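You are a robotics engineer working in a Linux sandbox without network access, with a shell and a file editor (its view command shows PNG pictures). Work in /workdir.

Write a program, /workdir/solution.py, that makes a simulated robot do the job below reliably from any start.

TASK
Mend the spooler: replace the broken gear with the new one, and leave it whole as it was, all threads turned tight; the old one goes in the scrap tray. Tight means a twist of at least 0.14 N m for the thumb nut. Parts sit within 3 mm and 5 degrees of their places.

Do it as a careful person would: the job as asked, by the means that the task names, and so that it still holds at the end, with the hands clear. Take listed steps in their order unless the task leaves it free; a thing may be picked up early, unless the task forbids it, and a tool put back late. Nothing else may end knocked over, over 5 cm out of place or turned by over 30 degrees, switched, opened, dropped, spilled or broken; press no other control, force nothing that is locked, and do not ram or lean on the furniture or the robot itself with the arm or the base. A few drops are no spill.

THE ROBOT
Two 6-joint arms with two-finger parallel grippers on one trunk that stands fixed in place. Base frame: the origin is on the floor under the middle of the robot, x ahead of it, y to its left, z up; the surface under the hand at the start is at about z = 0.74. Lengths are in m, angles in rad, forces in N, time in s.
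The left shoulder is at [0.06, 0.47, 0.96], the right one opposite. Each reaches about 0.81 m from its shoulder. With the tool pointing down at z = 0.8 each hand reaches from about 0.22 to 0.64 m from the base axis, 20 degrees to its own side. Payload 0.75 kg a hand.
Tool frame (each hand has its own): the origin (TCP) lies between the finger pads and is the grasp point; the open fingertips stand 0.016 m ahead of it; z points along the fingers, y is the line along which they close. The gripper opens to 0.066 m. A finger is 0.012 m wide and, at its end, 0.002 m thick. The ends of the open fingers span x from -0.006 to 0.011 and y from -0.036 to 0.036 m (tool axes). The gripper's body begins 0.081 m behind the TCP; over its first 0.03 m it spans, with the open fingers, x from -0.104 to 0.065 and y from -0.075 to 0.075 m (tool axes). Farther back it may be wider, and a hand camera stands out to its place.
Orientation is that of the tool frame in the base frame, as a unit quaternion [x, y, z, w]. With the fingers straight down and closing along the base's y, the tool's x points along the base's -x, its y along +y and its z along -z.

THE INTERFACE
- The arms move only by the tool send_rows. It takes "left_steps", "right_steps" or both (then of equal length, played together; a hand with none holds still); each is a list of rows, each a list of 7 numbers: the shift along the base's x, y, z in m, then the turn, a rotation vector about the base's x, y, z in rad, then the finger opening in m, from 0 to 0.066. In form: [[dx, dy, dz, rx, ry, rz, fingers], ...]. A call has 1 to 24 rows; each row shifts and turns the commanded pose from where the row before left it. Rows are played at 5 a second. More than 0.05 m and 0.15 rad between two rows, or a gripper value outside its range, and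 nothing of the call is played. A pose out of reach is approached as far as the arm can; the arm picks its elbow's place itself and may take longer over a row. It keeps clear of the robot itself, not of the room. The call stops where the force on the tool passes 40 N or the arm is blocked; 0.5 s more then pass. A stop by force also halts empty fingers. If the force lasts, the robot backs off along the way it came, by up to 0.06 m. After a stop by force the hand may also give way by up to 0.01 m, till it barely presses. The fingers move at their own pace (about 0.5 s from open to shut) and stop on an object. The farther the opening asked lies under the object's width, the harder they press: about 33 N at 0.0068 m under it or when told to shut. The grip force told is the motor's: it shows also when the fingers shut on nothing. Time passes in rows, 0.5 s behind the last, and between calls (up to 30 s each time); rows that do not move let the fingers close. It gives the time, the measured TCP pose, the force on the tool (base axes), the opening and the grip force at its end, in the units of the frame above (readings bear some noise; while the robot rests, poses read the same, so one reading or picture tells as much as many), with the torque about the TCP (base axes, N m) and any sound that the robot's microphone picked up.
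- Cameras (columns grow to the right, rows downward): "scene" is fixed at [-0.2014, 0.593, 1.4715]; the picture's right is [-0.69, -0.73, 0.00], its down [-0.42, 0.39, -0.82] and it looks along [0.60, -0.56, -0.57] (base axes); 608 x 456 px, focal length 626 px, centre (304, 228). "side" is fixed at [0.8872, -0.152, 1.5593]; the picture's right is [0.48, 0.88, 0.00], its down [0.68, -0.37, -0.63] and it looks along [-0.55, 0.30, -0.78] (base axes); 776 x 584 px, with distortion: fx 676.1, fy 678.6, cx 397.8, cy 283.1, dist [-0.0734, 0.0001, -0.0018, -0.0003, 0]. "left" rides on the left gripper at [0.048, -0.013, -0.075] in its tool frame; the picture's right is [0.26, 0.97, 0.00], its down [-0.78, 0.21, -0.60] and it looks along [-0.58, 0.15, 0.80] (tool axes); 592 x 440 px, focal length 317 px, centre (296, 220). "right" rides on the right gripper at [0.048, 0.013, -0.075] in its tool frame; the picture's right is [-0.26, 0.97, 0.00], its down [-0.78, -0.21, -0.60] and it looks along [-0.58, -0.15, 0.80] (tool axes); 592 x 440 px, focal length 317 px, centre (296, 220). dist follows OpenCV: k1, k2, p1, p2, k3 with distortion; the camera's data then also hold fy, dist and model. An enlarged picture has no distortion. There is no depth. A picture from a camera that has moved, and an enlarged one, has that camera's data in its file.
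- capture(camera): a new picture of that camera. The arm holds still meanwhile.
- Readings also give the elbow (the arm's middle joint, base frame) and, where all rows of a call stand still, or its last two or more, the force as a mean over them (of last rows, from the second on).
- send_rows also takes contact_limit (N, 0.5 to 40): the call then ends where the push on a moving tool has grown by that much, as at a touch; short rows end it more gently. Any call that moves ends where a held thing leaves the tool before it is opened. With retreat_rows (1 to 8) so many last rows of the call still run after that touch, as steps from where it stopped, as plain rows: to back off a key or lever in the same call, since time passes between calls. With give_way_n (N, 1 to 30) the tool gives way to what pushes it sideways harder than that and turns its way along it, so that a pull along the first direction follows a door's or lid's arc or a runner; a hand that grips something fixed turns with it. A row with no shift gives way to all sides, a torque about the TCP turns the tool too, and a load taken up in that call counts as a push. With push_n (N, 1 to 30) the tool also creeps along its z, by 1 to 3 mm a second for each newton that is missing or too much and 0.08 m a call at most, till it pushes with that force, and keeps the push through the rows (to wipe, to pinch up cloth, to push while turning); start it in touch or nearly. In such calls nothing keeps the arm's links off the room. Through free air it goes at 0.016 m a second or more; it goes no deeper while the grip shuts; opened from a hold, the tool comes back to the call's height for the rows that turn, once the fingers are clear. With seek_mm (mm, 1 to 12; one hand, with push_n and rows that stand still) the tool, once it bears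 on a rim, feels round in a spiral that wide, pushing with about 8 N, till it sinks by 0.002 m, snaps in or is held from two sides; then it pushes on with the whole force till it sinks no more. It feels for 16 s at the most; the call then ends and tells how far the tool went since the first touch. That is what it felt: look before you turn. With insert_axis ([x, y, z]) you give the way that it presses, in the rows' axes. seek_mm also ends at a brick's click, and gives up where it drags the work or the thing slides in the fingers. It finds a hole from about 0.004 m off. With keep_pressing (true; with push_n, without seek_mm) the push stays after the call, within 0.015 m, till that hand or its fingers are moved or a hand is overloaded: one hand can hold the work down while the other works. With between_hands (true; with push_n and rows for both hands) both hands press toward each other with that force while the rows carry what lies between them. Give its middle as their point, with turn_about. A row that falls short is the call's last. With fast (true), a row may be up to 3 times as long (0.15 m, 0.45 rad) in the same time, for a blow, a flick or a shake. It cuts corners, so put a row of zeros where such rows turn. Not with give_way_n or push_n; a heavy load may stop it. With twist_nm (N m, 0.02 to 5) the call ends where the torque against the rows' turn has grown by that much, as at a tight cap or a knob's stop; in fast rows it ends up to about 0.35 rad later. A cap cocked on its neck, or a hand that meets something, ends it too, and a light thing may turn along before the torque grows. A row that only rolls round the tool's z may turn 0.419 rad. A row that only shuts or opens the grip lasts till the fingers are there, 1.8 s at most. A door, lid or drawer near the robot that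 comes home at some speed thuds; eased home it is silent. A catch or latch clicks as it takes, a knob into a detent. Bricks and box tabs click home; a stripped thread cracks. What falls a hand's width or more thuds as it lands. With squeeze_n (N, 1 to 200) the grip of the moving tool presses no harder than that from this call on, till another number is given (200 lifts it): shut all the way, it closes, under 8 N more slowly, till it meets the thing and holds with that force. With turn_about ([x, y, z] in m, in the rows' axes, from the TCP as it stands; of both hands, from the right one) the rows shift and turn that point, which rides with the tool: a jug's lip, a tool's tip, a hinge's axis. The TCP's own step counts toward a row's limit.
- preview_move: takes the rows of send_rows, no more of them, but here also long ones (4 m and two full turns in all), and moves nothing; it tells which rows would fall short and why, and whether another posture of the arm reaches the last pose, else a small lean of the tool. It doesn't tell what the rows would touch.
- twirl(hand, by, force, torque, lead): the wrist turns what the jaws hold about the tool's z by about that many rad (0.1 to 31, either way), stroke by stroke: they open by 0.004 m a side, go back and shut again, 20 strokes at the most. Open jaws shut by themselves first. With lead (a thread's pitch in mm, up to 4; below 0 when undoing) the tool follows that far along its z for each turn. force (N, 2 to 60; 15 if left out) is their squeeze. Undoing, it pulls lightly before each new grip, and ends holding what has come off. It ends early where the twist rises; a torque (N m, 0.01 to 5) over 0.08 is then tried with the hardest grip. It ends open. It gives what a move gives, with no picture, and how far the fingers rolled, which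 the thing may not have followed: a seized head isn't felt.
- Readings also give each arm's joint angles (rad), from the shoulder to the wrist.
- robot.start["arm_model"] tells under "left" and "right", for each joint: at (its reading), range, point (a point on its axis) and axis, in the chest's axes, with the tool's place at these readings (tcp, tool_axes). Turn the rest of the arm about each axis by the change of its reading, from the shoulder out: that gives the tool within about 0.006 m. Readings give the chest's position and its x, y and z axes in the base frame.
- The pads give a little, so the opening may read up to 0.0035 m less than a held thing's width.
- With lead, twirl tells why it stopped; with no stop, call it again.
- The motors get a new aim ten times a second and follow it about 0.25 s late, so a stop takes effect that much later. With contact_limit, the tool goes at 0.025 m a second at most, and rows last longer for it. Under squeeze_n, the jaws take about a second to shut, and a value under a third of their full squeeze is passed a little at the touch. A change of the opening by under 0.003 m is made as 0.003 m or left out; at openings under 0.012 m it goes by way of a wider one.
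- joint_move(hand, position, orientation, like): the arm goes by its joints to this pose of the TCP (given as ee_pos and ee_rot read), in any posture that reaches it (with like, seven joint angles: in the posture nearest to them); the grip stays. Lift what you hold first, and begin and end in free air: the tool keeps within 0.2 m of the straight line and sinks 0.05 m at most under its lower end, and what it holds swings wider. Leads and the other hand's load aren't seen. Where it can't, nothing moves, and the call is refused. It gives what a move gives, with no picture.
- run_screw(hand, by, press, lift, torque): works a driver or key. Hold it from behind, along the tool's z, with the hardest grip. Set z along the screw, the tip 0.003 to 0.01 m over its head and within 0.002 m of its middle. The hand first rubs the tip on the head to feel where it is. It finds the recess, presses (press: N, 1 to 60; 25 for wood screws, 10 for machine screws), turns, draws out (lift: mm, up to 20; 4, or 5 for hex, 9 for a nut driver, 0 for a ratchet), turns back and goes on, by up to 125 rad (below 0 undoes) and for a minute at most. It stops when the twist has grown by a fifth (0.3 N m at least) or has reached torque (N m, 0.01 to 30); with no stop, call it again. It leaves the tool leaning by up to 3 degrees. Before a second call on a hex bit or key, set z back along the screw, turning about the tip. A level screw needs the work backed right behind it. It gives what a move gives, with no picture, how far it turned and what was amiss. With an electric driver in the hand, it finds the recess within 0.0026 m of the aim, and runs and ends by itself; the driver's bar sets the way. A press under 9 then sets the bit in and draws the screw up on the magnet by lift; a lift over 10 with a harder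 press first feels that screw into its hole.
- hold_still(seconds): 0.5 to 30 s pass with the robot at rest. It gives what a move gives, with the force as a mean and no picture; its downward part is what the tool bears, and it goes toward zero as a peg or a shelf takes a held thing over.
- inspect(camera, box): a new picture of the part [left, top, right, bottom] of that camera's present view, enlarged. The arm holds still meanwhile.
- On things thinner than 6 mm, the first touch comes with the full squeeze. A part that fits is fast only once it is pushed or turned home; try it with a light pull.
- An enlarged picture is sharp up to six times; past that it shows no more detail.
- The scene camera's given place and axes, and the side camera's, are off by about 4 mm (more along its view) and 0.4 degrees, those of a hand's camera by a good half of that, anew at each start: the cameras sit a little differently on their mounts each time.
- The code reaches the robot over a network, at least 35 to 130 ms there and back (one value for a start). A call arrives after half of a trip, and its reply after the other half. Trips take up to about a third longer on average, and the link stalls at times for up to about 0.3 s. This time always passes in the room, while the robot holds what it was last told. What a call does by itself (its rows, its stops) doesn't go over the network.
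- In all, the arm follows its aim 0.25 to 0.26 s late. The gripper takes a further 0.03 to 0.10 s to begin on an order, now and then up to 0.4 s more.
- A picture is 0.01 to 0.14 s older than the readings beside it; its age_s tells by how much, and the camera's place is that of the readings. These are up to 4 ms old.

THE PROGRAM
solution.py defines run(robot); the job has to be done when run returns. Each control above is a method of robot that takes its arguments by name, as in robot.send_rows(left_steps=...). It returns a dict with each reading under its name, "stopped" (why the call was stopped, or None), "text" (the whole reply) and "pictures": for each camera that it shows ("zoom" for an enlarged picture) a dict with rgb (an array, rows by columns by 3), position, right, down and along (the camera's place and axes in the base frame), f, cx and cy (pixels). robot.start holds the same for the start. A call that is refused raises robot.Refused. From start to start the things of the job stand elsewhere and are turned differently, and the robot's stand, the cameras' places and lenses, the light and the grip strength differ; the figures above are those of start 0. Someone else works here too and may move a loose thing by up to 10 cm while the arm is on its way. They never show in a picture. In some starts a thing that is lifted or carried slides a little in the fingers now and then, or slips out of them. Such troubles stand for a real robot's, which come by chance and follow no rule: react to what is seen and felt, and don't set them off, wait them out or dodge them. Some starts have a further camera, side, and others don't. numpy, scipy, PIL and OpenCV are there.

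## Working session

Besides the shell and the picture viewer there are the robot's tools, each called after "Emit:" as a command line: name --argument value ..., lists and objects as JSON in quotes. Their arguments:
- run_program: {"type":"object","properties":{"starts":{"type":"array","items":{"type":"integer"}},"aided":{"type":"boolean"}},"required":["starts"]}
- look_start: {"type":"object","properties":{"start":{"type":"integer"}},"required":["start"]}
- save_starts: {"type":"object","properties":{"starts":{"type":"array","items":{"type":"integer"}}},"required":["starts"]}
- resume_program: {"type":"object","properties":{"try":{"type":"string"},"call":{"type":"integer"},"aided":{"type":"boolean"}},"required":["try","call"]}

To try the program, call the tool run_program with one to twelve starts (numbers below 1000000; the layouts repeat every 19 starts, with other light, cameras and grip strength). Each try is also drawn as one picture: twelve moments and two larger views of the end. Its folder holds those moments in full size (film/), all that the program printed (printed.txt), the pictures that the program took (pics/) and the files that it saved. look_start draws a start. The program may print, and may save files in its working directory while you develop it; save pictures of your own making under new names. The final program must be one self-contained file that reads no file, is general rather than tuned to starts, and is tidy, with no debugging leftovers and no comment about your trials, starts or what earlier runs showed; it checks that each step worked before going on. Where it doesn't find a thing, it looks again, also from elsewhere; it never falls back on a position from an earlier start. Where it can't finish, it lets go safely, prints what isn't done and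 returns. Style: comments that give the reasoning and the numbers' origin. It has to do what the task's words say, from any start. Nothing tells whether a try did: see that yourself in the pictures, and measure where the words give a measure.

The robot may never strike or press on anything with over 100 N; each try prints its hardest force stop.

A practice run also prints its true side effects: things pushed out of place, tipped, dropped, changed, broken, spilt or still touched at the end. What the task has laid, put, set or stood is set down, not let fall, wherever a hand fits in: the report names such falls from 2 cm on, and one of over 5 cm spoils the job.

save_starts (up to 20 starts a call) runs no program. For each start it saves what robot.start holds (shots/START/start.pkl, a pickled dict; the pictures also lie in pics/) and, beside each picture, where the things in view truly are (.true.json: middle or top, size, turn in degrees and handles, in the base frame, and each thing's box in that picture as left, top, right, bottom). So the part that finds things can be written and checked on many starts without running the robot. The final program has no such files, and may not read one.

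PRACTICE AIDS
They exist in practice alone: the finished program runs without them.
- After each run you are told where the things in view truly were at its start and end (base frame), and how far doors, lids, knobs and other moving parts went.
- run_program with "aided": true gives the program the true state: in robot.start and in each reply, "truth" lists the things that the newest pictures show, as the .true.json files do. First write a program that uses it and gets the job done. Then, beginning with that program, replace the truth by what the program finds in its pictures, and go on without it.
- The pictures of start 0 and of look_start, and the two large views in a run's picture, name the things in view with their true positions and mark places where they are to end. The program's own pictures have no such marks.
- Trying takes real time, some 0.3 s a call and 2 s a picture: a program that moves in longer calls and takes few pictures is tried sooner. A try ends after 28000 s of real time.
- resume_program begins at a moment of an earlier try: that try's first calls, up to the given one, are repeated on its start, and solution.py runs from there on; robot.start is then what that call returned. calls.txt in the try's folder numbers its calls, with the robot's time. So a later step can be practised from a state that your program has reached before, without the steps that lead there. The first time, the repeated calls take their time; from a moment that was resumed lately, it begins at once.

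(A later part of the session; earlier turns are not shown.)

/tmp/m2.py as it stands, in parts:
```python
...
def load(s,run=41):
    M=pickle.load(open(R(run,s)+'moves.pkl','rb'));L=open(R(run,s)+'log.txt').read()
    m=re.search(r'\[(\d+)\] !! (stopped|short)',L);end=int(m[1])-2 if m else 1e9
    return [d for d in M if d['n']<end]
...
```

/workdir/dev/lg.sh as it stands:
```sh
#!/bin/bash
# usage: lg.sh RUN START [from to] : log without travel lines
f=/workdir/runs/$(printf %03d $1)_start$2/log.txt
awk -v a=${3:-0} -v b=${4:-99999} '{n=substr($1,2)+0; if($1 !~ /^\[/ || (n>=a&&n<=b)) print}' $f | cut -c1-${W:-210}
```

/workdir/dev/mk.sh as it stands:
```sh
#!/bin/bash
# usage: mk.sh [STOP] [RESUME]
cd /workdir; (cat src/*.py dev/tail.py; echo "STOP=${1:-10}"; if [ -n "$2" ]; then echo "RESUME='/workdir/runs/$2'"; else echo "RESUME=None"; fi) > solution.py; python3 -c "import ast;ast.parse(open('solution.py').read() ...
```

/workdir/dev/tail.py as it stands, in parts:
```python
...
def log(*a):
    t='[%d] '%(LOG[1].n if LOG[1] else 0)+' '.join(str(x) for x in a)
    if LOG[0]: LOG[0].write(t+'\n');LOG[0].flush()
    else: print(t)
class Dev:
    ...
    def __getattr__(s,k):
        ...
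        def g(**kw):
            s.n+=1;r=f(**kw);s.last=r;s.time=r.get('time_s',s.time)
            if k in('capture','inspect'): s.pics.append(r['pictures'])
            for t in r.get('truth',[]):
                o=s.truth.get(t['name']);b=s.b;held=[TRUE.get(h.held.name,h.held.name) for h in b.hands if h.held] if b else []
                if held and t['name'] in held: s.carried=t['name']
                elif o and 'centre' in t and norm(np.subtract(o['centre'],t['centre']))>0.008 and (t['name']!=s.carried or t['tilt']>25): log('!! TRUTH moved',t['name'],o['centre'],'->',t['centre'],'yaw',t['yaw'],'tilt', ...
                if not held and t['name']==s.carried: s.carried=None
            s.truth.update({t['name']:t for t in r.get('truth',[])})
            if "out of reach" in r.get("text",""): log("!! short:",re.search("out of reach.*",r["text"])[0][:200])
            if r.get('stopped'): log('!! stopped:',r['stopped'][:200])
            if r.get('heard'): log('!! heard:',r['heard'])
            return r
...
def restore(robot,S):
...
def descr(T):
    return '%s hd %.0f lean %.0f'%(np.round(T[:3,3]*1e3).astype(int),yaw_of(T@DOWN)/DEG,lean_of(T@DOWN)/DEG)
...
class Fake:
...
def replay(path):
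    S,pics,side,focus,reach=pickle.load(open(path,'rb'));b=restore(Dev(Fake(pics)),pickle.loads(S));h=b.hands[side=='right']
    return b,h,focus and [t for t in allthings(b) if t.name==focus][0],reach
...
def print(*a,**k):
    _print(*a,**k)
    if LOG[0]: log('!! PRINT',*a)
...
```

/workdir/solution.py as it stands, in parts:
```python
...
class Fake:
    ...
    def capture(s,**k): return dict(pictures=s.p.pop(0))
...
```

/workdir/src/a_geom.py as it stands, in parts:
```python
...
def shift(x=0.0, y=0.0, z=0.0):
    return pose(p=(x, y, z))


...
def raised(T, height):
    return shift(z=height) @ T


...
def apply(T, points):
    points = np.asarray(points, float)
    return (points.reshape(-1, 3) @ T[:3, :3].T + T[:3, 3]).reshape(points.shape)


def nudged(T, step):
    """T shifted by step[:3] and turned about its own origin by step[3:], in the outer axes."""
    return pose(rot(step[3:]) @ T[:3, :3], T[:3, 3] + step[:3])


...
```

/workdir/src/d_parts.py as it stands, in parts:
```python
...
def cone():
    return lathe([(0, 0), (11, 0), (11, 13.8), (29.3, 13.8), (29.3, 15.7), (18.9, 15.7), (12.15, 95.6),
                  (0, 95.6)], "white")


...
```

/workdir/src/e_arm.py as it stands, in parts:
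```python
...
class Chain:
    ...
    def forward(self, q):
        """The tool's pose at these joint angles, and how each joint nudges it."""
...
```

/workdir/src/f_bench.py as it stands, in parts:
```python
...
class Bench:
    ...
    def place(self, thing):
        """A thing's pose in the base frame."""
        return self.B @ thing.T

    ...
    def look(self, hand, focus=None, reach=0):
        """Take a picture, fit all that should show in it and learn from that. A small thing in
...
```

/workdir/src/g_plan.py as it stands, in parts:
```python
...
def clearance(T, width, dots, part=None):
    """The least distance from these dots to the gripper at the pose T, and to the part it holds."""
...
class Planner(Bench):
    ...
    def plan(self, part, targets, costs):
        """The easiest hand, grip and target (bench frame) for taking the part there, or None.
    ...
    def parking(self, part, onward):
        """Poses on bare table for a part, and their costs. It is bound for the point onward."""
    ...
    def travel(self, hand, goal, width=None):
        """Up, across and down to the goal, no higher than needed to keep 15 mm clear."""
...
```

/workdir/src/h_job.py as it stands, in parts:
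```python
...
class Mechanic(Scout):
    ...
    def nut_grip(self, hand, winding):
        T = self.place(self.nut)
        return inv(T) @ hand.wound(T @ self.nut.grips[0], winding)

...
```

```bash
cd /workdir && sed -i "s/elif o and 'centre' in t and/elif o and 'centre' in t and 'centre' in o and/; s/s.truth.update({t\['name'\]:t for t in r.get('truth',\[\])})/s.truth.update({t['name']:t for t in r.get('truth',[]) if 'centre' in t})/" dev/tail.py && cat > dev/sum.sh <<'E'
#!/bin/bash
# usage: sum.sh RUN [starts]: events of each try
r=$(printf %03d $1); shift
for d in ${@:-$(ls -d /workdir/runs/${r}_start* | sed 's/.*start//' | sort -n)}; do echo -n "--- $d: "; grep -a "!! \|=== STEP" /workdir/runs/${r}_start$d/log.txt | grep -v "RECOVER\|heard: \(pop\|snap\)$\|PRINT Trying again: the [a-z]* arm stopped" | sed 's/=== STEP \([0-9]\).*/S\1/; s/!! //; s/PRINT //; s/Trying again: //; s/stopped: stopped in row [0-9]* //; s/; the commanded.*//; s/(the readings.*//' | cut -c1-120 | tr '\n' ';' | cut -c1-${W:-1100}; echo; done
E
chmod +x dev/sum.sh; dev/sum.sh 44 1 5 7 13 14 16 17
```

```text
--- 1: [37] S0;[115] S1;[150] S2;[248] the fingers did not come to rest at the thumb nut;[327] S3;[381] TRUTH moved thumb nut [0.358, 0.159, 0.746] -> [0.374, 0.155, 0.75] yaw -92.0 tilt 90;[381] (left hand): the held thing left the tool;[381] heard: thud;[408] S4;[451] S5;[509] S6;[548] S7;[552] the thumb nut is not where it was;[570] the thumb nut is not where it was;[589] the thumb nut is not where it was;[607] the thumb nut is not where it was;[626] the thumb nut is not where it was;[645] the thumb nut is not where it was;[663] the thumb nut is not where it was;[681] the thumb nut is not where it was;[699] the thumb nut is not where it was;[717] the thumb nut is not where it was;[735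] the thumb nut is not where it was;[756] the thumb nut is not where it was;[756] FAILED Unfinished('too many attempts have failed');[756] calls 756 sim 997 real 646 cpu 64;

--- 5: [36] S0;[133] FAILED Unfinished('not found: the scrap tray');[133] calls 133 sim 200 real 125 cpu 19;

--- 7: [37] S0;[98] S1;[130] S2;[302] S3;[349] S4;[438] S5;[497] S6;[544] S7;[651] the fingers missed the thumb nut;[784] S8;[787] the crank is not where it was;[1014] the crank does not go on;[1233] the crank does not go on;[1328] S9;[1379] DONE;[1379] calls 1379 sim 1433 real 1175 cpu 61;

--- 13: [38] S0;[108] S1;[141] S2;[303] S3;[341] S4;[380] S5;[442] S6;[491] S7;[560] (left hand): the force on the tool passed its limit at 42 N ;[753] S8;[794] S9;[840] DONE;[840] calls 840 sim 921 real 684 cpu 45;

--- 14: [37] S0;[105] S1;[141] S2;[143] TRUTH moved winding cone [0.549, 0.334, 0.788] -> [0.498, 0.401, 0.763] yaw -169.0 tilt 101;[309] S3;[432] FAILED Unfinished('not found: the cone');[432] calls 432 sim 575 real 379 cpu 31;

--- 16: [39] S0;[101] S1;[142] S2;[297] S3;[330] S4;[368] S5;[419] S6;[460] S7;[521] the fingers did not come to rest at the thumb nut;[711] S8;[756] S9;[810] DONE;[810] calls 810 sim 836 real 643 cpu 48;

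--- 17: [47] S0;[112] S1;[152] S2;[301] S3;[330] S4;[372] S5;[431] S6;[472] S7;[689] S8;[732] S9;[780] DONE;[780] calls 780 sim 874 real 618 cpu 50;
```

```bash
cd /workdir && cat > dev/l.sh <<'E'
#!/bin/bash
W=400 /workdir/dev/lg.sh "$@" | sed 's/dP \[[^]]*\]//; s/ \(W[12]\) [0-9./]*//g; s/; the commanded pose is now the measured one//; s/  */ /g; s/\[ /[/g; s/ \]/]/g; s/ [0-9.]*s / /' | grep -v "${X:-zzz}" | cut -c1-${W:-190}
E
chmod +x dev/l.sh; X=settle dev/l.sh 44 14 92 143; echo; X=settle dev/l.sh 44 1 366 392
```

```text
[92] look l cone OK plate 0.31/47 cone 0.39/213 | d [-0.1 0.3 0.1 0.1 -0.1 0.2] inhand [1.9 0.4 8.9]
[101] advance left 4.8 xy [-3.2 1.2] z/F 14.2/1 12.0/1 10.0/0 7.9/1 6.0/1 4.9/2 4.9/3 4.8/7
[105] look l cone OK plate 0.33/53 cone 0.45/202 | d [1.6 -0.3 -0. -0. 0.1 0.2]
[105] === STEP 1 taking off the crank t 154.2
[105] plan crank left [470 120 799] hd -100 lean 6 s0.551 c16 -> [448 415 764] hd -10 lean 13 s0.349 c38 0.1s
[107] travel l [468 113 869] hd -100 lean 6 calls 2 miss [1.9 0.3 2.1 -0.1 -0.2 0.4]
[108] look l crank OK plate 0.54/310 new 0.72/71 old 0.20/34 cover 0.59/157 nut 0.59/78 crank 0.89/184 | d [-0. -0. 0.1 0.1 -0.1 0.]
[112] look l crank OK plate 0.58/366 old 0.27/44 cover 0.65/208 nut 0.54/89 crank 0.70/199 | d [-0. 0.1 0.2 0.1 -0.1 0.1]
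[119] advance left -0.3 xy [0.4 -1.4] z/F 15.9/-1 15.5/0 15.4/-0 14.5/2 11.1/1 8.1/1 2.9/1 -0.3/0
[122] grip w 20.8 force 33.3 {'squeeze_n': 200}
[123] !! heard: pop
[124] look l crank OK plate 0.49/135 old 0.21/28 cover 0.60/163 nut 0.55/90 crank 0.74/206 | d [-0.2 -0.1 -1. 0.2 -0. -0.8] inhand [5.1 -0. 9.8]
[124] plan crank left [450 415 764] hd -10 lean 13 s0.350 c39 0.0s
[127] travel l [450 415 784] hd -10 lean 13 calls 3 miss [-2.4 -0.6 -0. 0.1 0.2 -0.2]
[128] look l crank OK crank 0.67/191 | d [0.4 0.2 0.2 0.1 2.2 -0.4] inhand [5.1 0.2 10.]
[137] advance left 5.2 xy [-1.2 -0.2] z/F 14.0/1 12.2/1 10.3/1 8.2/4 6.4/3 5.6/6 5.4/8 5.2/13
[141] look l crank OK crank 0.57/120 | d [1.3 2.5 0.1 -0.1 0. 2.3]
[141] === STEP 2 taking off the thumb nut t 193.6
[141] plan nut left [470 66 794] hd -60 lean 0 s0.577 c14 -> [308 144 758] hd -60 lean 0 s0.409 c13 0.1s
[143] !! TRUTH moved winding cone [0.549, 0.334, 0.788] -> [0.498, 0.401, 0.763] yaw -169.0 tilt 101
 File "solution.py", line 1947, in run
 b.persist(steps[k][1])
 ~~~~~~~~~^^^^^^^^^^^^^
 File "solution.py", line 1494, in persist
 if attempt():
 ~~~~~~~^^
 File "solution.py", line 1610, in park
 return self.bring(part, lambda: self.parking(part, self.B[:3, 3]), self.lay)
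 ~~~~~~~~~~^^^^^^^^^^^^^^^^^^^^^^^^^^^^^^^^^^^^^^^^^^^^^^^^^^^^^^^^^^^
 File "solution.py", line 1511, in bring
 self.find_lost()
 ~~~~~~~~~~~~~~^^
 File "solution.py", line 1476, in find_lost
 raise Unfinished("not found: the " + ", the ".join(thing.name for thing in self.lost()))
<run_path>.Unfinished: not found: the cone


[366] look r plate OK plate 0.57/125 new 0.59/110 nut 0.58/50
[368] travel r [320 -320 1069] hd 0 lean 15 calls 2 miss [-0.7 -1.1 -2.8 -0.2 0.3 0.1]
[369] look r plate NOT SEEN new 0.66/209
[371] travel r [340 -300 1069] hd 0 lean 10 calls 2 miss [-0.6 -0.7 1.9 0.1 -0.2 0.1]
[372] look r plate OK plate 0.54/106
[374] travel r [260 -470 1019] hd 0 lean 0 calls 2 miss [0.2 0.7 1.5 -0. -0.6 0.2]
[376] travel l [300 120 1069] hd 0 lean 10 calls 4 miss [-1.3 2.4 4.6 -0.3 -0.7 0.4]
[377] look l plate OK plate 0.47/239 tray 0.50/253 old 0.43/68 nut 0.68/58 cover 0.59/275
[379] travel l [300 100 1069] hd 0 lean 15 calls 2 miss [-0.8 -0.6 0.8 -0. 0.1 -0.2]
[380] look l plate OK plate 0.31/42 tray 0.47/118 new 0.70/169 old 0.36/17 nut 0.61/45 cover 0.57/254
[381] !! TRUTH moved thumb nut [0.358, 0.159, 0.746] -> [0.374, 0.155, 0.75] yaw -92.0 tilt 90
[381] !! stopped: stopped in row 4 (left hand): the held thing left the tool
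[381] !! heard: thud
[381] !! PRINT Trying again: the left arm stopped: stopped in row 4 (left hand): the held thing left the tool
[381] !! RECOVER
[387] travel l [264 257 979] hd -46 lean 10 calls 2 miss [-1.1 -0. 1.7 -0.1 -0.1 0.2]
[388] look l plate OK plate 0.53/261 tray 0.47/239 old 0.41/58 nut 0.46/34 cone 0.42/89
[389] travel l [242 180 979] hd 14 lean 10 calls 1 miss [0.5 -0.5 2.6 -0.4 -0.1 0.1]
[390] look l plate OK plate 0.59/314 tray 0.45/202 nut 0.54/43 cone 0.51/76
 File "solution.py", line 1947, in run
 b.persist(steps[k][1])
 ~~~~~~~~~^^^^^^^^^^^^^
 File "solution.py", line 1499, in persist
 raise Unfinished("too many attempts have failed")
<run_path>.Unfinished: too many attempts have failed
```

```bash
cd /workdir && X=settle dev/l.sh 44 1 327 366 | head -30;  X=settle dev/l.sh 44 1 390 410 | head -20; X=settle dev/l.sh 44 14 141 146 | head; cat runs/044_start14/calls.txt | sed -n '140,146p' | cut -c1-200; ls runs/044_start14/film | head -20
```

```text
[327] look l nut OK plate 0.47/118 tray 0.29/37 nut 0.70/124 crank 0.49/86 | d [1.1 -0.3 -0.1 -0.2 0. 0.1]
[327] === STEP 3 taking off the cover t 402.6
[327] plan cover left [470 77 787] hd -90 lean 6 s0.554 c22 -> [443 361 757] hd -45 lean 6 s0.380 c9 0.0s
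[329] travel l [470 84 857] hd -90 lean 6 calls 2 miss [1.6 0.7 4.7 -0.4 -0.3 0.6]
[330] look l cover OK plate 0.61/350 old 0.23/53 cover 0.57/156 crank 0.15/20 | d [-0.1 0.1 -0.3 0. 0.1 0.1]
[333] look l cover OK plate 0.56/245 old 0.23/51 cover 0.54/165 | d [-0.1 0.1 -0.4 -0.2 0.2 0.1]
[338] advance left -1.8 xy [-0.1 -0.7] z/F 15.8/-2 14.0/1 11.4/1 7.6/1 3.3/2 -1.8/0
[342] grip w 32.8 force 32.5 {'squeeze_n': 200}
[344] look l cover OK plate 0.62/255 old 0.20/42 cover 0.57/194 | d [-2.1 0.1 0.7 0.1 0.1 -0.1] inhand [1.8 0.1 17.8]
[346] travel l [275 145 979] hd -57 lean 10 calls 2 miss [-1.8 1.4 -4.3 0.5 0.4 -0.1]
[347] look l plate OK plate 0.44/202 tray 0.81/53 new 0.58/30 nut 0.45/36 cover 0.52/233
[349] travel l [239 73 979] hd 3 lean 10 calls 2 miss [-0.3 0.5 1.1 0. 0.1 -0.1]
[350] look l plate OK plate 0.36/61 tray 0.41/166 new 0.65/239 old 0.26/13 nut 0.63/42 cover 0.52/256
[351] travel l [355 150 979] hd -117 lean 10 calls 1 miss [0. -0.3 -2.2 0. 0.3 -0.2]
[352] look l plate OK plate 0.55/290 new 0.37/85 old 0.45/124 cover 0.61/279
[352] find 0.35 [332. -308.] 93
[355] travel l [260 470 1019] hd 0 lean 0 calls 3 miss [2.6 1.4 -3.6 0.1 1.2 0.2]
[357] travel r [268 -332 881] hd 34 lean 10 calls 5 miss [-0.8 -1.4 -0.5 -0.1 -0.4 -0.2]
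[358] look r crank NOT SEEN plate 0.50/60 crank 0.03/7 | d [-5. -14.7 0. 0. 0. 5.1]
[359] travel r [297 -349 881] hd 84 lean 10 calls 1 miss [0.6 1. 1.9 0.4 0. 0.2]
[360] look r crank NOT SEEN plate 0.61/184 tray 0.36/77 new 0.49/118 old 0.41/36 nut 0.51/21 crank 0.00/0 cone 0.26/19 | d [-0. -0. -0. 0. 0. 0.]
[362] travel r [300 -120 1069] hd 0 lean 10 calls 2 miss [1.1 -1.1 4. 0.5 -0.6 -0.2]
[363] look r plate OK plate 0.58/362 new 0.74/30 old 0.47/93
[365] travel r [300 -100 1069] hd 0 lean 15 calls 2 miss [-0.7 -0.2 3. 0.4 0.1 0.3]
[366] look r plate OK plate 0.57/125 new 0.59/110 nut 0.58/50
 File "solution.py", line 1947, in run
 b.persist(steps[k][1])
 ~~~~~~~~~^^^^^^^^^^^^^
 File "solution.py", line 1499, in persist
 raise Unfinished("too many attempts have failed")
[390] look l plate OK plate 0.59/314 tray 0.45/202 nut 0.54/43 cone 0.51/76
[393] travel l [342 277 979] hd -106 lean 10 calls 3 miss [-0. -0.6 -1.6 -0.1 0.4 -0.2]
[394] look l plate OK plate 0.54/269 tray 0.36/107 new 0.46/80 nut 0.50/38
[394] find 0.69 [340. 196.] 123
[396] travel l [286 228 912] hd -47 lean 10 calls 2 miss [1.8 -0.9 2.1 -0. -0.3 0.4]
[397] look l cover OK plate 0.54/300 tray 0.43/254 old 0.44/73 cover 0.48/194 nut 0.47/40 cone 0.30/41 | d [-9.7 -3.2 0. 0.1 0. -1.3]
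[399] travel l [275 145 979] hd -57 lean 10 calls 2 miss [-0.9 -0.7 4.5 -0.5 -0.4 -0.3]
[400] look l plate OK plate 0.57/341 tray 0.48/87 new 0.58/51 old 0.44/81 cover 0.49/125 nut 0.46/41
[402] travel l [239 73 979] hd 3 lean 10 calls 2 miss [0.3 1.3 0. 0.1 -0.3 -0.]
[403] look l plate OK plate 0.59/259 tray 0.40/136 new 0.64/244 old 0.42/71 cover 0.42/157 nut 0.51/38
[404] travel l [355 149 979] hd -117 lean 10 calls 1 miss [0.4 -0.6 -2.8 0.2 0.3 0.]
[405] look l plate OK plate 0.58/327 new 0.57/131 old 0.43/118 cover 0.52/65
[405] find 1.40 [328. 44.] 0
[407] travel l [306 108 880] hd -56 lean 10 calls 2 miss [0.4 0. -0.6 -0. 0.1 0.]
[408] look l crank OK plate 0.62/463 new 0.70/22 old 0.49/74 cover 0.49/57 nut 0.44/57 crank 0.48/135 | d [-0.1 1.8 -0. 0.2 0.3 2.1]
[408] === STEP 4 putting the broken gear in the scrap tray t 531.9
[408] plan old left [470 62 774] hd -90 lean 6 s0.564 c16 -> [339 305 762] hd 39 lean 6 s0.317 c8 0.3s
[410] travel l [470 70 844] hd -90 lean 6 calls 2 miss [0.5 1.3 0.5 -0. -0.1 -0.1]
 File "solution.py", line 1947, in run
 b.persist(steps[k][1])
[141] look l crank OK crank 0.57/120 | d [1.3 2.5 0.1 -0.1 0. 2.3]
[141] === STEP 2 taking off the thumb nut t 193.6
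[141] plan nut left [470 66 794] hd -60 lean 0 s0.577 c14 -> [308 144 758] hd -60 lean 0 s0.409 c13 0.1s
[143] !! TRUTH moved winding cone [0.549, 0.334, 0.788] -> [0.498, 0.401, 0.763] yaw -169.0 tilt 101
[144] travel l [470 66 864] hd 166 lean 0 calls 3 miss [3.7 0.6 6.5 -0.3 -0.3 -0.2]
[145] look l nut OK plate 0.50/304 new 0.61/235 old 0.22/58 cover 0.44/126 nut 0.56/80 | d [0.1 -0. -0.1 0. 0.2 0.]
 File "solution.py", line 1947, in run
 b.persist(steps[k][1])
 ~~~~~~~~~^^^^^^^^^^^^^
 File "solution.py", line 1494, in persist
140 193.6 s send_rows
141 193.8 s capture
142 195.7 s send_rows
143 201.1 s send_rows
144 202.0 s send_rows
145 202.1 s capture
146 203.8 s send_rows
00_0s.png
01_25s.png
02_47s.png
03_85s.png
04_112s.png
05_140s.png
06_173s.png
07_216s.png
08_270s.png
09_375s.png
10_471s.png
11_575s.png
```

View /workdir/runs/044_start14/film.png

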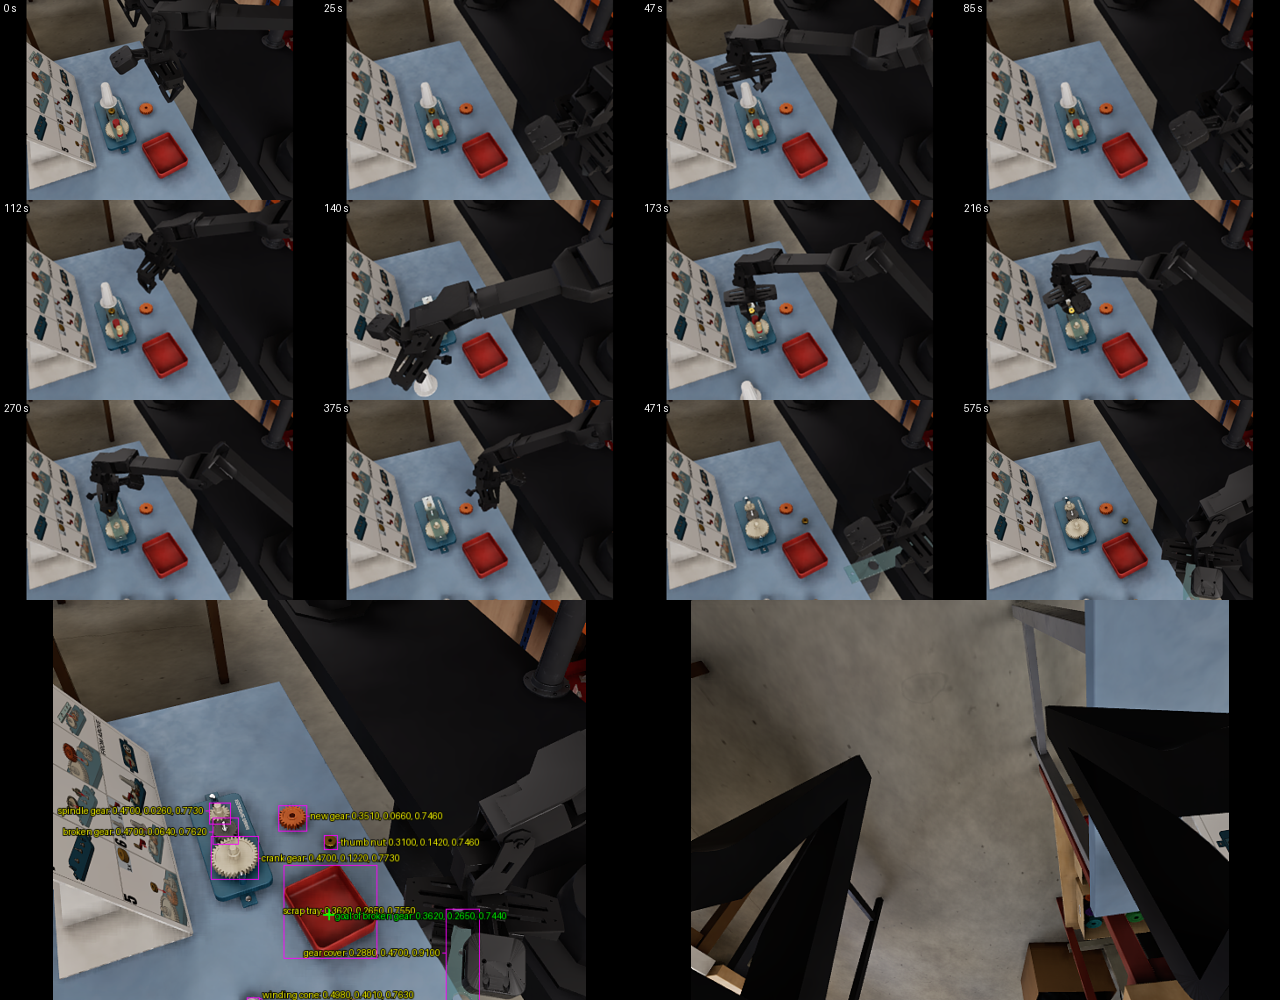

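```bash
cd /workdir && cat dev/dw.py; cat > /tmp/a.py <<'E'
from dw import *
b=restore(Dev(Fake([])),pickle.load(open('/workdir/runs/044_start14/mark2.pkl','rb')))
h=b.hands[0];print(descr(h.tool),b.place(b.cone)[:3,3],b.place(b.crank)[:3,3])
def fo(path,**k):
    print('follow',len(path))
    d=apply(b.place(b.cone),b.cone.dots)
    for q in path:
        T=nudged(h.chain.forward(q+h.zero)[0],h.local);print('  ',descr(T),'%.0f'%(1e3*clearance(T,.036,d)),q)
    h.q=path[-1]
h.follow=fo
g=b.nut_grip(h,b.STROKE)
b.travel(h,b.place(b.nut)@g@shift(z=-.07),.036)
E
dev/py /tmp/a.py | head -60
```

```text
import glob,os
os.chdir('/tmp')
for f in sorted(glob.glob('/workdir/src/*.py'))+['/workdir/dev/tail.py']:
    exec(compile(open(f).read(),f,'exec'))
from plot import panel,grid
def R(n,s=None): return sorted(glob.glob('/workdir/runs/%03d_start%s'%(n,'*' if s is None else s)))[-1]+'/'
[449 413 792] hd -11 lean 15 [0.5 0.3 0.7] [0.5 0.4 0.7]
follow 4
   [449 413 810] hd -11 lean 15 83 [ 0.2  0.3  2.1 -0.1  0.4  0.1]
   [449 413 828] hd -11 lean 15 85 [ 0.2  0.2  2.1 -0.1  0.5  0.1]
   [449 413 846] hd -11 lean 15 89 [ 0.2  0.2  2.1 -0.1  0.6  0.1]
   [449 413 864] hd -11 lean 15 94 [ 0.2  0.2  2.1 -0.1  0.6  0.1]
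follow 23
   [460 400 866] hd -19 lean 15 85 [ 0.2  0.2  2.  -0.1  0.7 -0.1]
   [469 387 868] hd -26 lean 14 76 [ 0.2  0.2  2.  -0.1  0.7 -0.2]
   [478 373 869] hd -34 lean 14 65 [ 0.2  0.3  1.9 -0.1  0.7 -0.3]
   [486 359 870] hd -42 lean 13 49 [ 0.3  0.3  1.8 -0.1  0.8 -0.4]
   [493 345 871] hd -50 lean 12 36 [ 0.3  0.3  1.8 -0.   0.8 -0.5]
   [500 330 872] hd -58 lean 12 29 [ 0.3  0.4  1.7 -0.   0.8 -0.6]
   [505 314 873] hd -66 lean 11 28 [ 0.4  0.4  1.7 -0.   0.9 -0.8]
   [510 299 873] hd -74 lean 10 30 [ 0.4  0.4  1.6 -0.   0.9 -0.9]
   [514 283 874] hd -82 lean 10 40 [ 0.4  0.5  1.6 -0.   1.  -1. ]
   [517 267 874] hd -90 lean 9 55 [ 0.4  0.5  1.5 -0.   1.  -1.1]
   [518 251 874] hd -97 lean 8 71 [ 0.5  0.5  1.4 -0.   1.  -1.2]
   [520 234 874] hd -105 lean 8 88 [ 0.5  0.6  1.4 -0.   1.1 -1.3]
   [520 218 874] hd -113 lean 7 98 [ 0.5  0.6  1.3 -0.   1.1 -1.4]
   [519 202 874] hd -121 lean 6 106 [ 0.5  0.6  1.3 -0.   1.1 -1.6]
   [517 186 873] hd -129 lean 6 113 [ 0.6  0.7  1.2 -0.   1.2 -1.7]
   [514 170 872] hd -137 lean 5 122 [ 0.6  0.7  1.1 -0.   1.2 -1.8]
   [511 154 872] hd -145 lean 4 133 [ 0.6  0.7  1.1 -0.   1.3 -1.9]
   [506 138 871] hd -153 lean 3 179 [ 0.6  0.8  1.   0.   1.3 -2. ]
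   [501 123 870] hd -161 lean 3 1000 [ 0.7  0.8  1.   0.   1.3 -2.1]
   [494 108 868] hd -170 lean 2 1000 [ 0.7  0.8  0.9  0.   1.4 -2.3]
   [487  93 867] hd -178 lean 1 1000 [ 0.7  0.9  0.8  0.   1.4 -2.4]
   [479  79 866] hd 174 lean 1 1000 [ 0.7  0.9  0.8  0.   1.4 -2.5]
   [470  66 864] hd 166 lean 0 1000 [ 0.8  0.9  0.7  0.   1.5 -2.6]
[0] travel l [470  66 864] hd 166 lean 0 calls 0 miss [ 0. -0.  0.  0.  0.  0.]
```

```bash
cd /workdir && cat > /tmp/a.py <<'E'
from dw import *
b,h,f,r=replay('/workdir/runs/044_start14/look0124.pkl');b.look(h,f,r)
print(descr(h.tool),b.place(b.cone)[:3,3]*1e3)
def fo(path,**k):
    print('follow',len(path))
    d=apply(b.place(b.cone),b.cone.dots)
    for q in path:
        T=nudged(h.chain.forward(q+h.zero)[0],h.local);print('  ',descr(T),'%.0f %.0f'%(1e3*clearance(T,h.width,d),1e3*clearance(T,h.width,d,h.held)),np.round(q*100))
    h.q=path[-1]
h.follow=fo
c=b.plan(b.crank,*b.parking(b.crank,b.B[:3,3]))
b.travel(h,raised(b.B@c[2]@c[1],.02))
E
dev/py /tmp/a.py | head -60; sed -n '124,129p' runs/044_start14/calls.txt; ls runs/044_start14/pics | sed -n '1,400p' | tr '\n' ' ' | cut -c1-600
```

```text
[0] look l crank OK 0.2s dP [-0.2 -0.2  0.2  0.   0.  -0. ] plate 0.49/135 old 0.21/28 cover 0.60/163 nut 0.55/90 W1 0.65/286 W2 0.23/72 crank 0.74/206 | d [-0.2 -0.1 -1.   0.2 -0.  -0.8] inhand [ 5.1 -0.   9.8]
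[470 118 817] hd -100 lean 5 [548.9 335.8 738.7]
[0] plan crank left [450 415 764] hd -10 lean 13 s0.350 c39 0.0s
follow 1
   [470 118 832] hd -100 lean 5 1000 1000 [ 73.  83. 103.  -6. 132. -98.]
follow 10
   [483 147 834] hd -91 lean 4 1000 1000 [ 68.  77. 113.  -6. 125. -87.]
   [492 177 835] hd -82 lean 4 115 101 [ 62.  72. 124.  -6. 118. -77.]
   [498 209 835] hd -73 lean 5 83 80 [ 56.  66. 134.  -6. 110. -66.]
   [501 240 836] hd -64 lean 6 52 52 [ 51.  60. 145.  -7. 103. -56.]
   [501 272 836] hd -55 lean 7 35 35 [ 45.  54. 155.  -7.  95. -45.]
   [497 303 836] hd -46 lean 8 21 21 [ 39.  49. 166.  -7.  88. -35.]
   [490 333 835] hd -37 lean 9 22 22 [ 34.  43. 176.  -7.  80. -24.]
   [480 362 835] hd -28 lean 10 47 47 [ 28.  37. 187.  -8.  73. -14.]
   [466 389 834] hd -19 lean 12 69 69 [ 22.  31. 198.  -8.  66.  -3.]
   [450 415 832] hd -10 lean 13 86 86 [ 17.  26. 208.  -8.  58.   7.]
follow 4
   [450 415 820] hd -10 lean 13 84 84 [ 17.  28. 209.  -9.  54.   8.]
   [450 415 808] hd -10 lean 13 82 82 [ 17.  32. 210. -10.  51.   9.]
   [450 415 796] hd -10 lean 13 71 71 [ 17.  35. 210. -10.  47.  10.]
   [450 415 784] hd -10 lean 13 60 60 [ 17.  38. 210. -11.  43.  11.]
[0] travel l [450 415 784] hd -10 lean 13 calls 0 miss [ 0. -0. -0.  0.  0.  0.]
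124 173.6 s capture
125 174.7 s send_rows
126 179.5 s send_rows
127 181.2 s send_rows
128 181.3 s capture
129 182.2 s send_rows
000_left.json 000_left.png 000_right.json 000_right.png 000_scene.json 000_scene.png 000_side.json 000_side.png 011_left.json 011_left.png 018_right.json 018_right.png 021_right.json 021_right.png 028_left.json 028_left.png 031_left.json 031_left.png 035_left.json 035_left.png 042_right.json 042_right.png 045_right.json 045_right.png 048_right.json 048_right.png 052_right.json 052_right.png 055_right.json 055_right.png 058_right.json 058_right.png 061_right.json 061_right.png 068_left.json 068_left.png 071_left.json 071_left.png 074_left.json 074_left.png 077_left.json 077_left.png 081_left.js
```

```bash
cd /workdir && printf 'def run(robot):\n    robot.hold_still(seconds=3)\n' > solution.py
```

```text
(no output)
```

Emit:
resume_program --try "044_start14" --call 127

```text
start 14: the program ran to its end; ended at 185 s after 1 calls; force stops 0; side effects: sp crank is still touched; picture: runs/045_start14/film.png
truly, at the start (base frame, m): crank gear middle [0.47, 0.122, 0.773], turned -90.0 degrees; spindle gear middle [0.47, 0.026, 0.773], turned -90.0 degrees; new gear middle [0.351, 0.066, 0.746], turned 50.0 degrees; gear cover middle [0.47, 0.082, 0.773], turned -90.0 degrees; thumb nut middle [0.47, 0.064, 0.782], turned -90.0 degrees; spooler crank middle [0.47, 0.145, 0.805], turned -90.0 degrees; winding cone middle [0.47, 0.026, 0.826], turned -90.0 degrees; broken gear middle [0.47, 0.064, 0.762], turned -82.0 degrees; scrap tray top [0.362, 0.265, 0.744], turned -83.0 degrees; scrap tray middle [0.362, 0.265, 0.755], turned -83.0 degrees; leaflet middle [0.657, 0.011, 0.873], turned -91.0 degrees
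truly, at the end (base frame, m): crank gear middle [0.47, 0.122, 0.773], turned -89.0 degrees; spindle gear middle [0.47, 0.026, 0.773], turned -90.0 degrees; new gear middle [0.351, 0.066, 0.746], turned 50.0 degrees; gear cover middle [0.47, 0.082, 0.773], turned -90.0 degrees; thumb nut middle [0.47, 0.064, 0.782], turned -90.0 degrees; spooler crank middle [0.423, 0.415, 0.78], turned 0.0 degrees; winding cone middle [0.549, 0.334, 0.788], turned -90.0 degrees; broken gear middle [0.47, 0.064, 0.762], turned -82.0 degrees; scrap tray top [0.362, 0.265, 0.744], turned -83.0 degrees; scrap tray middle [0.362, 0.265, 0.755], turned -83.0 degrees; leaflet middle [0.657, 0.011, 0.873], turned -91.0 degrees
```

Emit:
resume_program --try "044_start14" --call 142

```text
start 14: the program ran to its end; ended at 199 s after 1 calls; force stops 0; side effects: none; picture: runs/046_start14/film.png
truly, at the start (base frame, m): crank gear middle [0.47, 0.122, 0.773], turned -90.0 degrees; spindle gear middle [0.47, 0.026, 0.773], turned -90.0 degrees; new gear middle [0.351, 0.066, 0.746], turned 50.0 degrees; gear cover middle [0.47, 0.082, 0.773], turned -90.0 degrees; thumb nut middle [0.47, 0.064, 0.782], turned -90.0 degrees; spooler crank middle [0.47, 0.145, 0.805], turned -90.0 degrees; winding cone middle [0.47, 0.026, 0.826], turned -90.0 degrees; broken gear middle [0.47, 0.064, 0.762], turned -82.0 degrees; scrap tray top [0.362, 0.265, 0.744], turned -83.0 degrees; scrap tray middle [0.362, 0.265, 0.755], turned -83.0 degrees; leaflet middle [0.657, 0.011, 0.873], turned -91.0 degrees
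truly, at the end (base frame, m): crank gear middle [0.47, 0.122, 0.773], turned -89.0 degrees; spindle gear middle [0.47, 0.026, 0.773], turned -90.0 degrees; new gear middle [0.351, 0.066, 0.746], turned 50.0 degrees; gear cover middle [0.47, 0.082, 0.773], turned -90.0 degrees; thumb nut middle [0.47, 0.064, 0.782], turned -90.0 degrees; spooler crank middle [0.424, 0.417, 0.762], turned 2.0 degrees; winding cone middle [0.549, 0.334, 0.788], turned -90.0 degrees; broken gear middle [0.47, 0.064, 0.762], turned -82.0 degrees; scrap tray top [0.362, 0.265, 0.744], turned -83.0 degrees; scrap tray middle [0.362, 0.265, 0.755], turned -83.0 degrees; leaflet middle [0.657, 0.011, 0.873], turned -91.0 degrees
```

```bash
cd /workdir && cat > /tmp/a.py <<'E'
from dw import *
M=pickle.load(open('/workdir/runs/044_start14/moves.pkl','rb'))
for d in M:
    if 138<=d['n']<=144: print(d['n'],d['rows'],'q0',np.round(d['q0']*100),'q1',np.round(d['q1']*100),'err',(d['q1']-d['path'][-1])*1e3,'bias',d['bias']*1e3,d['F1'])
E
dev/py /tmp/a.py
```

```text
139 6 q0 [ 16.  43. 214. -15.  31.  14.] q1 [ 17.  35. 214. -11.  39.  11.] err [ 4.  -0.6  3.4  1.5 -1.1  6.9] bias [  4.8 -11.   -5.4   0.5  -1.5   5. ] [ 0.6 -1.  -2.9]
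141 4 q0 [ 17.  34. 214. -12.  39.  11.] q1 [ 17.  16. 208.  -6.  63.   5.] err [-0.5 -1.6 -1.2  5.2  3.7 -9. ] bias [  4.8 -10.7 -10.3  -0.2  -1.    1.6] [-0.1  0.5 -2.8]
142 23 q0 [ 17.  16. 208.  -6.  63.   5.] q1 [  78.   93.   74.    2.  146. -259.] err [  5.   -0.3  22.5   0.6 -14.9   8.4] bias [ 4.8 -9.9 -9.7 -2.8 -2.8  6.1] [-2.5  2.5  0.3]
```

```bash
cd /workdir && ls runs/046_start14/film runs/046_start14; head -c 600 runs/046_start14/calls.txt | head -3; tail -3 runs/046_start14/calls.txt; dev/mk.sh; python3 - <<'E'
s=open('/workdir/solution.py').read()
s+='''
RESUME='/workdir/runs/044_start14/mark2.pkl'
def run(robot):
    robot=Dev(robot)
    b=restore(robot,pickle.load(open(RESUME,'rb')));h=b.hands[0]
    g=b.nut_grip(h,b.STROKE)
    b.travel(h,b.place(b.nut)@g@shift(z=-.07),.036)
'''
open('/workdir/solution.py','w').write(s)
E
```

```text
runs/046_start14:
calls.txt
film
film.png
printed.txt
solution.py

runs/046_start14/film:
00_180s.png
01_180s.png
02_189s.png
03_189s.png
04_189s.png
05_189s.png
06_199s.png
07_199s.png
08_199s.png
09_199s.png
10_199s.png
11_199s.png
1 1.2 s joint_move
2 2.1 s joint_move
3 4.7 s send_rows
141 193.8 s capture
142 195.7 s send_rows
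143 199.3 s hold_still
```

Emit:
resume_program --try "044_start14" --call 141

```text
start 14: the program ran to its end; ended at 201 s after 2 calls; force stops 0; side effects: none; picture: runs/047_start14/film.png
truly, at the start (base frame, m): crank gear middle [0.47, 0.122, 0.773], turned -90.0 degrees; spindle gear middle [0.47, 0.026, 0.773], turned -90.0 degrees; new gear middle [0.351, 0.066, 0.746], turned 50.0 degrees; gear cover middle [0.47, 0.082, 0.773], turned -90.0 degrees; thumb nut middle [0.47, 0.064, 0.782], turned -90.0 degrees; spooler crank middle [0.47, 0.145, 0.805], turned -90.0 degrees; winding cone middle [0.47, 0.026, 0.826], turned -90.0 degrees; broken gear middle [0.47, 0.064, 0.762], turned -82.0 degrees; scrap tray top [0.362, 0.265, 0.744], turned -83.0 degrees; scrap tray middle [0.362, 0.265, 0.755], turned -83.0 degrees; leaflet middle [0.657, 0.011, 0.873], turned -91.0 degrees
truly, at the end (base frame, m): crank gear middle [0.47, 0.122, 0.773], turned -89.0 degrees; spindle gear middle [0.47, 0.026, 0.773], turned -90.0 degrees; new gear middle [0.351, 0.066, 0.746], turned 50.0 degrees; gear cover middle [0.47, 0.082, 0.773], turned -90.0 degrees; thumb nut middle [0.47, 0.064, 0.782], turned -90.0 degrees; spooler crank middle [0.423, 0.417, 0.762], turned 3.0 degrees; winding cone middle [0.498, 0.401, 0.763], turned -169.0 degrees; broken gear middle [0.47, 0.064, 0.762], turned -82.0 degrees; scrap tray top [0.362, 0.265, 0.744], turned -83.0 degrees; leaflet middle [0.657, 0.011, 0.873], turned -91.0 degrees; scrap tray middle [0.362, 0.265, 0.755], turned -83.0 degrees
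[0] travel l [470  66 864] hd 166 lean 0 calls 2 miss [ 4.   1.2  6.7 -0.2 -0.2  0.1]
```

```bash
cd /workdir && python3 - <<'E'
s=open('/workdir/solution.py').read()
s+='''
def run(robot):
    robot=Dev(robot)
    b=restore(robot,pickle.load(open(RESUME,'rb')));h=b.hands[0]
    g=b.nut_grip(h,b.STROKE);of=h.follow
    def fo(path,**k):
        if len(path)<20: return of(path,**k)
        for a,c in ((0,5),(5,7),(7,9),(9,12)):
            of(path[a:c]);print(c,descr(h.tool),robot.truth['winding cone']['centre'],robot.truth['winding cone']['tilt'])
            for cam in ('scene','left'): cv2.imwrite(f'c{c}{cam}.png',robot.capture(camera=cam)['pictures'][cam]['rgb'][...,::-1])
    h.follow=fo
    b.travel(h,b.place(b.nut)@g@shift(z=-.07),.036)
'''
open('/workdir/solution.py','w').write(s)
E
```

```text
(no output)
```

Emit:
resume_program --try "044_start14" --call 141 --aided true

```text
start 14: the program ran to its end; ended at 202 s after 13 calls; force stops 0; side effects: none; picture: runs/048_start14/film.png
truly, at the start (base frame, m): crank gear middle [0.47, 0.122, 0.773], turned -90.0 degrees; spindle gear middle [0.47, 0.026, 0.773], turned -90.0 degrees; new gear middle [0.351, 0.066, 0.746], turned 50.0 degrees; gear cover middle [0.47, 0.082, 0.773], turned -90.0 degrees; thumb nut middle [0.47, 0.064, 0.782], turned -90.0 degrees; spooler crank middle [0.47, 0.145, 0.805], turned -90.0 degrees; winding cone middle [0.47, 0.026, 0.826], turned -90.0 degrees; broken gear middle [0.47, 0.064, 0.762], turned -82.0 degrees; scrap tray top [0.362, 0.265, 0.744], turned -83.0 degrees; scrap tray middle [0.362, 0.265, 0.755], turned -83.0 degrees; leaflet middle [0.657, 0.011, 0.873], turned -91.0 degrees
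truly, at the end (base frame, m): crank gear middle [0.47, 0.122, 0.773], turned -89.0 degrees; spindle gear middle [0.47, 0.026, 0.773], turned -90.0 degrees; new gear middle [0.351, 0.066, 0.746], turned 50.0 degrees; gear cover middle [0.47, 0.082, 0.773], turned -90.0 degrees; thumb nut middle [0.47, 0.064, 0.782], turned -90.0 degrees; spooler crank middle [0.423, 0.417, 0.762], turned 3.0 degrees; winding cone middle [0.498, 0.401, 0.763], turned -169.0 degrees; broken gear middle [0.47, 0.064, 0.762], turned -82.0 degrees; scrap tray top [0.362, 0.265, 0.744], turned -83.0 degrees; scrap tray middle [0.362, 0.265, 0.755], turned -83.0 degrees; leaflet middle [0.657, 0.011, 0.873], turned -91.0 degrees
[0] !! TRUTH moved winding cone [0.549, 0.334, 0.788] -> [0.498, 0.402, 0.763] yaw -169.0 tilt 101
5 [491 343 867] hd -50 lean 12 [0.498, 0.402, 0.763] 101
7 [504 314 871] hd -66 lean 11 [0.498, 0.401, 0.763] 101
9 [513 283 872] hd -82 lean 9 [0.498, 0.401, 0.763] 101
12 [519 234 872] hd -105 lean 8 [0.498, 0.401, 0.763] 101
[0] travel l [470  66 864] hd 166 lean 0 calls 13 miss [ -48.3 -168.4   -7.5    6.9    4.9  -88.3]
```

```bash
cd /workdir && python3 - <<'E'
s=open('/workdir/solution.py').read()
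s=s.replace("((0,5),(5,7),(7,9),(9,12))","((0,1),(1,2),(2,3),(3,4),(4,5))").replace("of(path[a:c]);print(c,descr(h.tool),robot.truth['winding cone']['centre'],robot.truth['winding cone']['tilt'])","of(path[a:c]);print(c,descr(h.tool),[(t['centre'],t['tilt']) for t in robot.last['truth'] if 'cone' in t['name']])").replace("('scene','left')","('side','left')")
open('/workdir/solution.py','w').write(s)
E
```

```text
(no output)
```

Emit:
resume_program --try "044_start14" --call 141 --aided true

```text
start 14: the program ran to its end; ended at 202 s after 16 calls; force stops 0; side effects: none; picture: runs/049_start14/film.png
truly, at the start (base frame, m): crank gear middle [0.47, 0.122, 0.773], turned -90.0 degrees; spindle gear middle [0.47, 0.026, 0.773], turned -90.0 degrees; new gear middle [0.351, 0.066, 0.746], turned 50.0 degrees; gear cover middle [0.47, 0.082, 0.773], turned -90.0 degrees; thumb nut middle [0.47, 0.064, 0.782], turned -90.0 degrees; spooler crank middle [0.47, 0.145, 0.805], turned -90.0 degrees; winding cone middle [0.47, 0.026, 0.826], turned -90.0 degrees; broken gear middle [0.47, 0.064, 0.762], turned -82.0 degrees; scrap tray top [0.362, 0.265, 0.744], turned -83.0 degrees; scrap tray middle [0.362, 0.265, 0.755], turned -83.0 degrees; leaflet middle [0.657, 0.011, 0.873], turned -91.0 degrees
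truly, at the end (base frame, m): crank gear middle [0.47, 0.122, 0.773], turned -89.0 degrees; spindle gear middle [0.47, 0.026, 0.773], turned -90.0 degrees; new gear middle [0.351, 0.066, 0.746], turned 50.0 degrees; gear cover middle [0.47, 0.082, 0.773], turned -90.0 degrees; thumb nut middle [0.47, 0.064, 0.782], turned -90.0 degrees; spooler crank middle [0.423, 0.417, 0.762], turned 3.0 degrees; winding cone middle [0.498, 0.401, 0.763], turned -169.0 degrees; broken gear middle [0.47, 0.064, 0.762], turned -82.0 degrees; scrap tray top [0.362, 0.265, 0.744], turned -83.0 degrees; scrap tray middle [0.362, 0.265, 0.755], turned -83.0 degrees; leaflet middle [0.657, 0.011, 0.873], turned -91.0 degrees
1 [459 399 864] hd -18 lean 15 [([0.549, 0.334, 0.788], 0)]
2 [468 387 866] hd -27 lean 14 [([0.549, 0.334, 0.788], 0)]
[0] !! TRUTH moved winding cone [0.549, 0.334, 0.788] -> [0.531, 0.358, 0.788] yaw -112.0 tilt 47
3 [477 373 868] hd -34 lean 13 [([0.531, 0.358, 0.788], 47)]
[0] !! TRUTH moved winding cone [0.531, 0.358, 0.788] -> [0.508, 0.39, 0.77] yaw -155.0 tilt 89
[0] !! TRUTH moved winding cone [0.508, 0.39, 0.77] -> [0.498, 0.402, 0.764] yaw -171.0 tilt 103
4 [486 359 869] hd -42 lean 13 [([0.498, 0.401, 0.763], 101)]
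5 [493 345 871] hd -50 lean 12 [([0.498, 0.401, 0.763], 101)]
[0] travel l [470  66 864] hd 166 lean 0 calls 16 miss [ -22.6 -279.4   -6.4   15.8    4.  -143. ]
```

```bash
cd /workdir/runs/049_start14 && ls && python3 -c "
import cv2,numpy as np
a=[cv2.resize(cv2.imread(f'c{k}{c}.png'),(592,440)) for c in ('side','left') for k in (2,3,4)]
cv2.imwrite('/tmp/v.png',np.vstack([np.hstack(a[:3]),np.hstack(a[3:])]))"
```

```text
c1left.png
c1side.png
c2left.png
c2side.png
c3left.png
c3side.png
c4left.png
c4side.png
c5left.png
c5side.png
calls.txt
film
film.png
pics
printed.txt
solution.py
```

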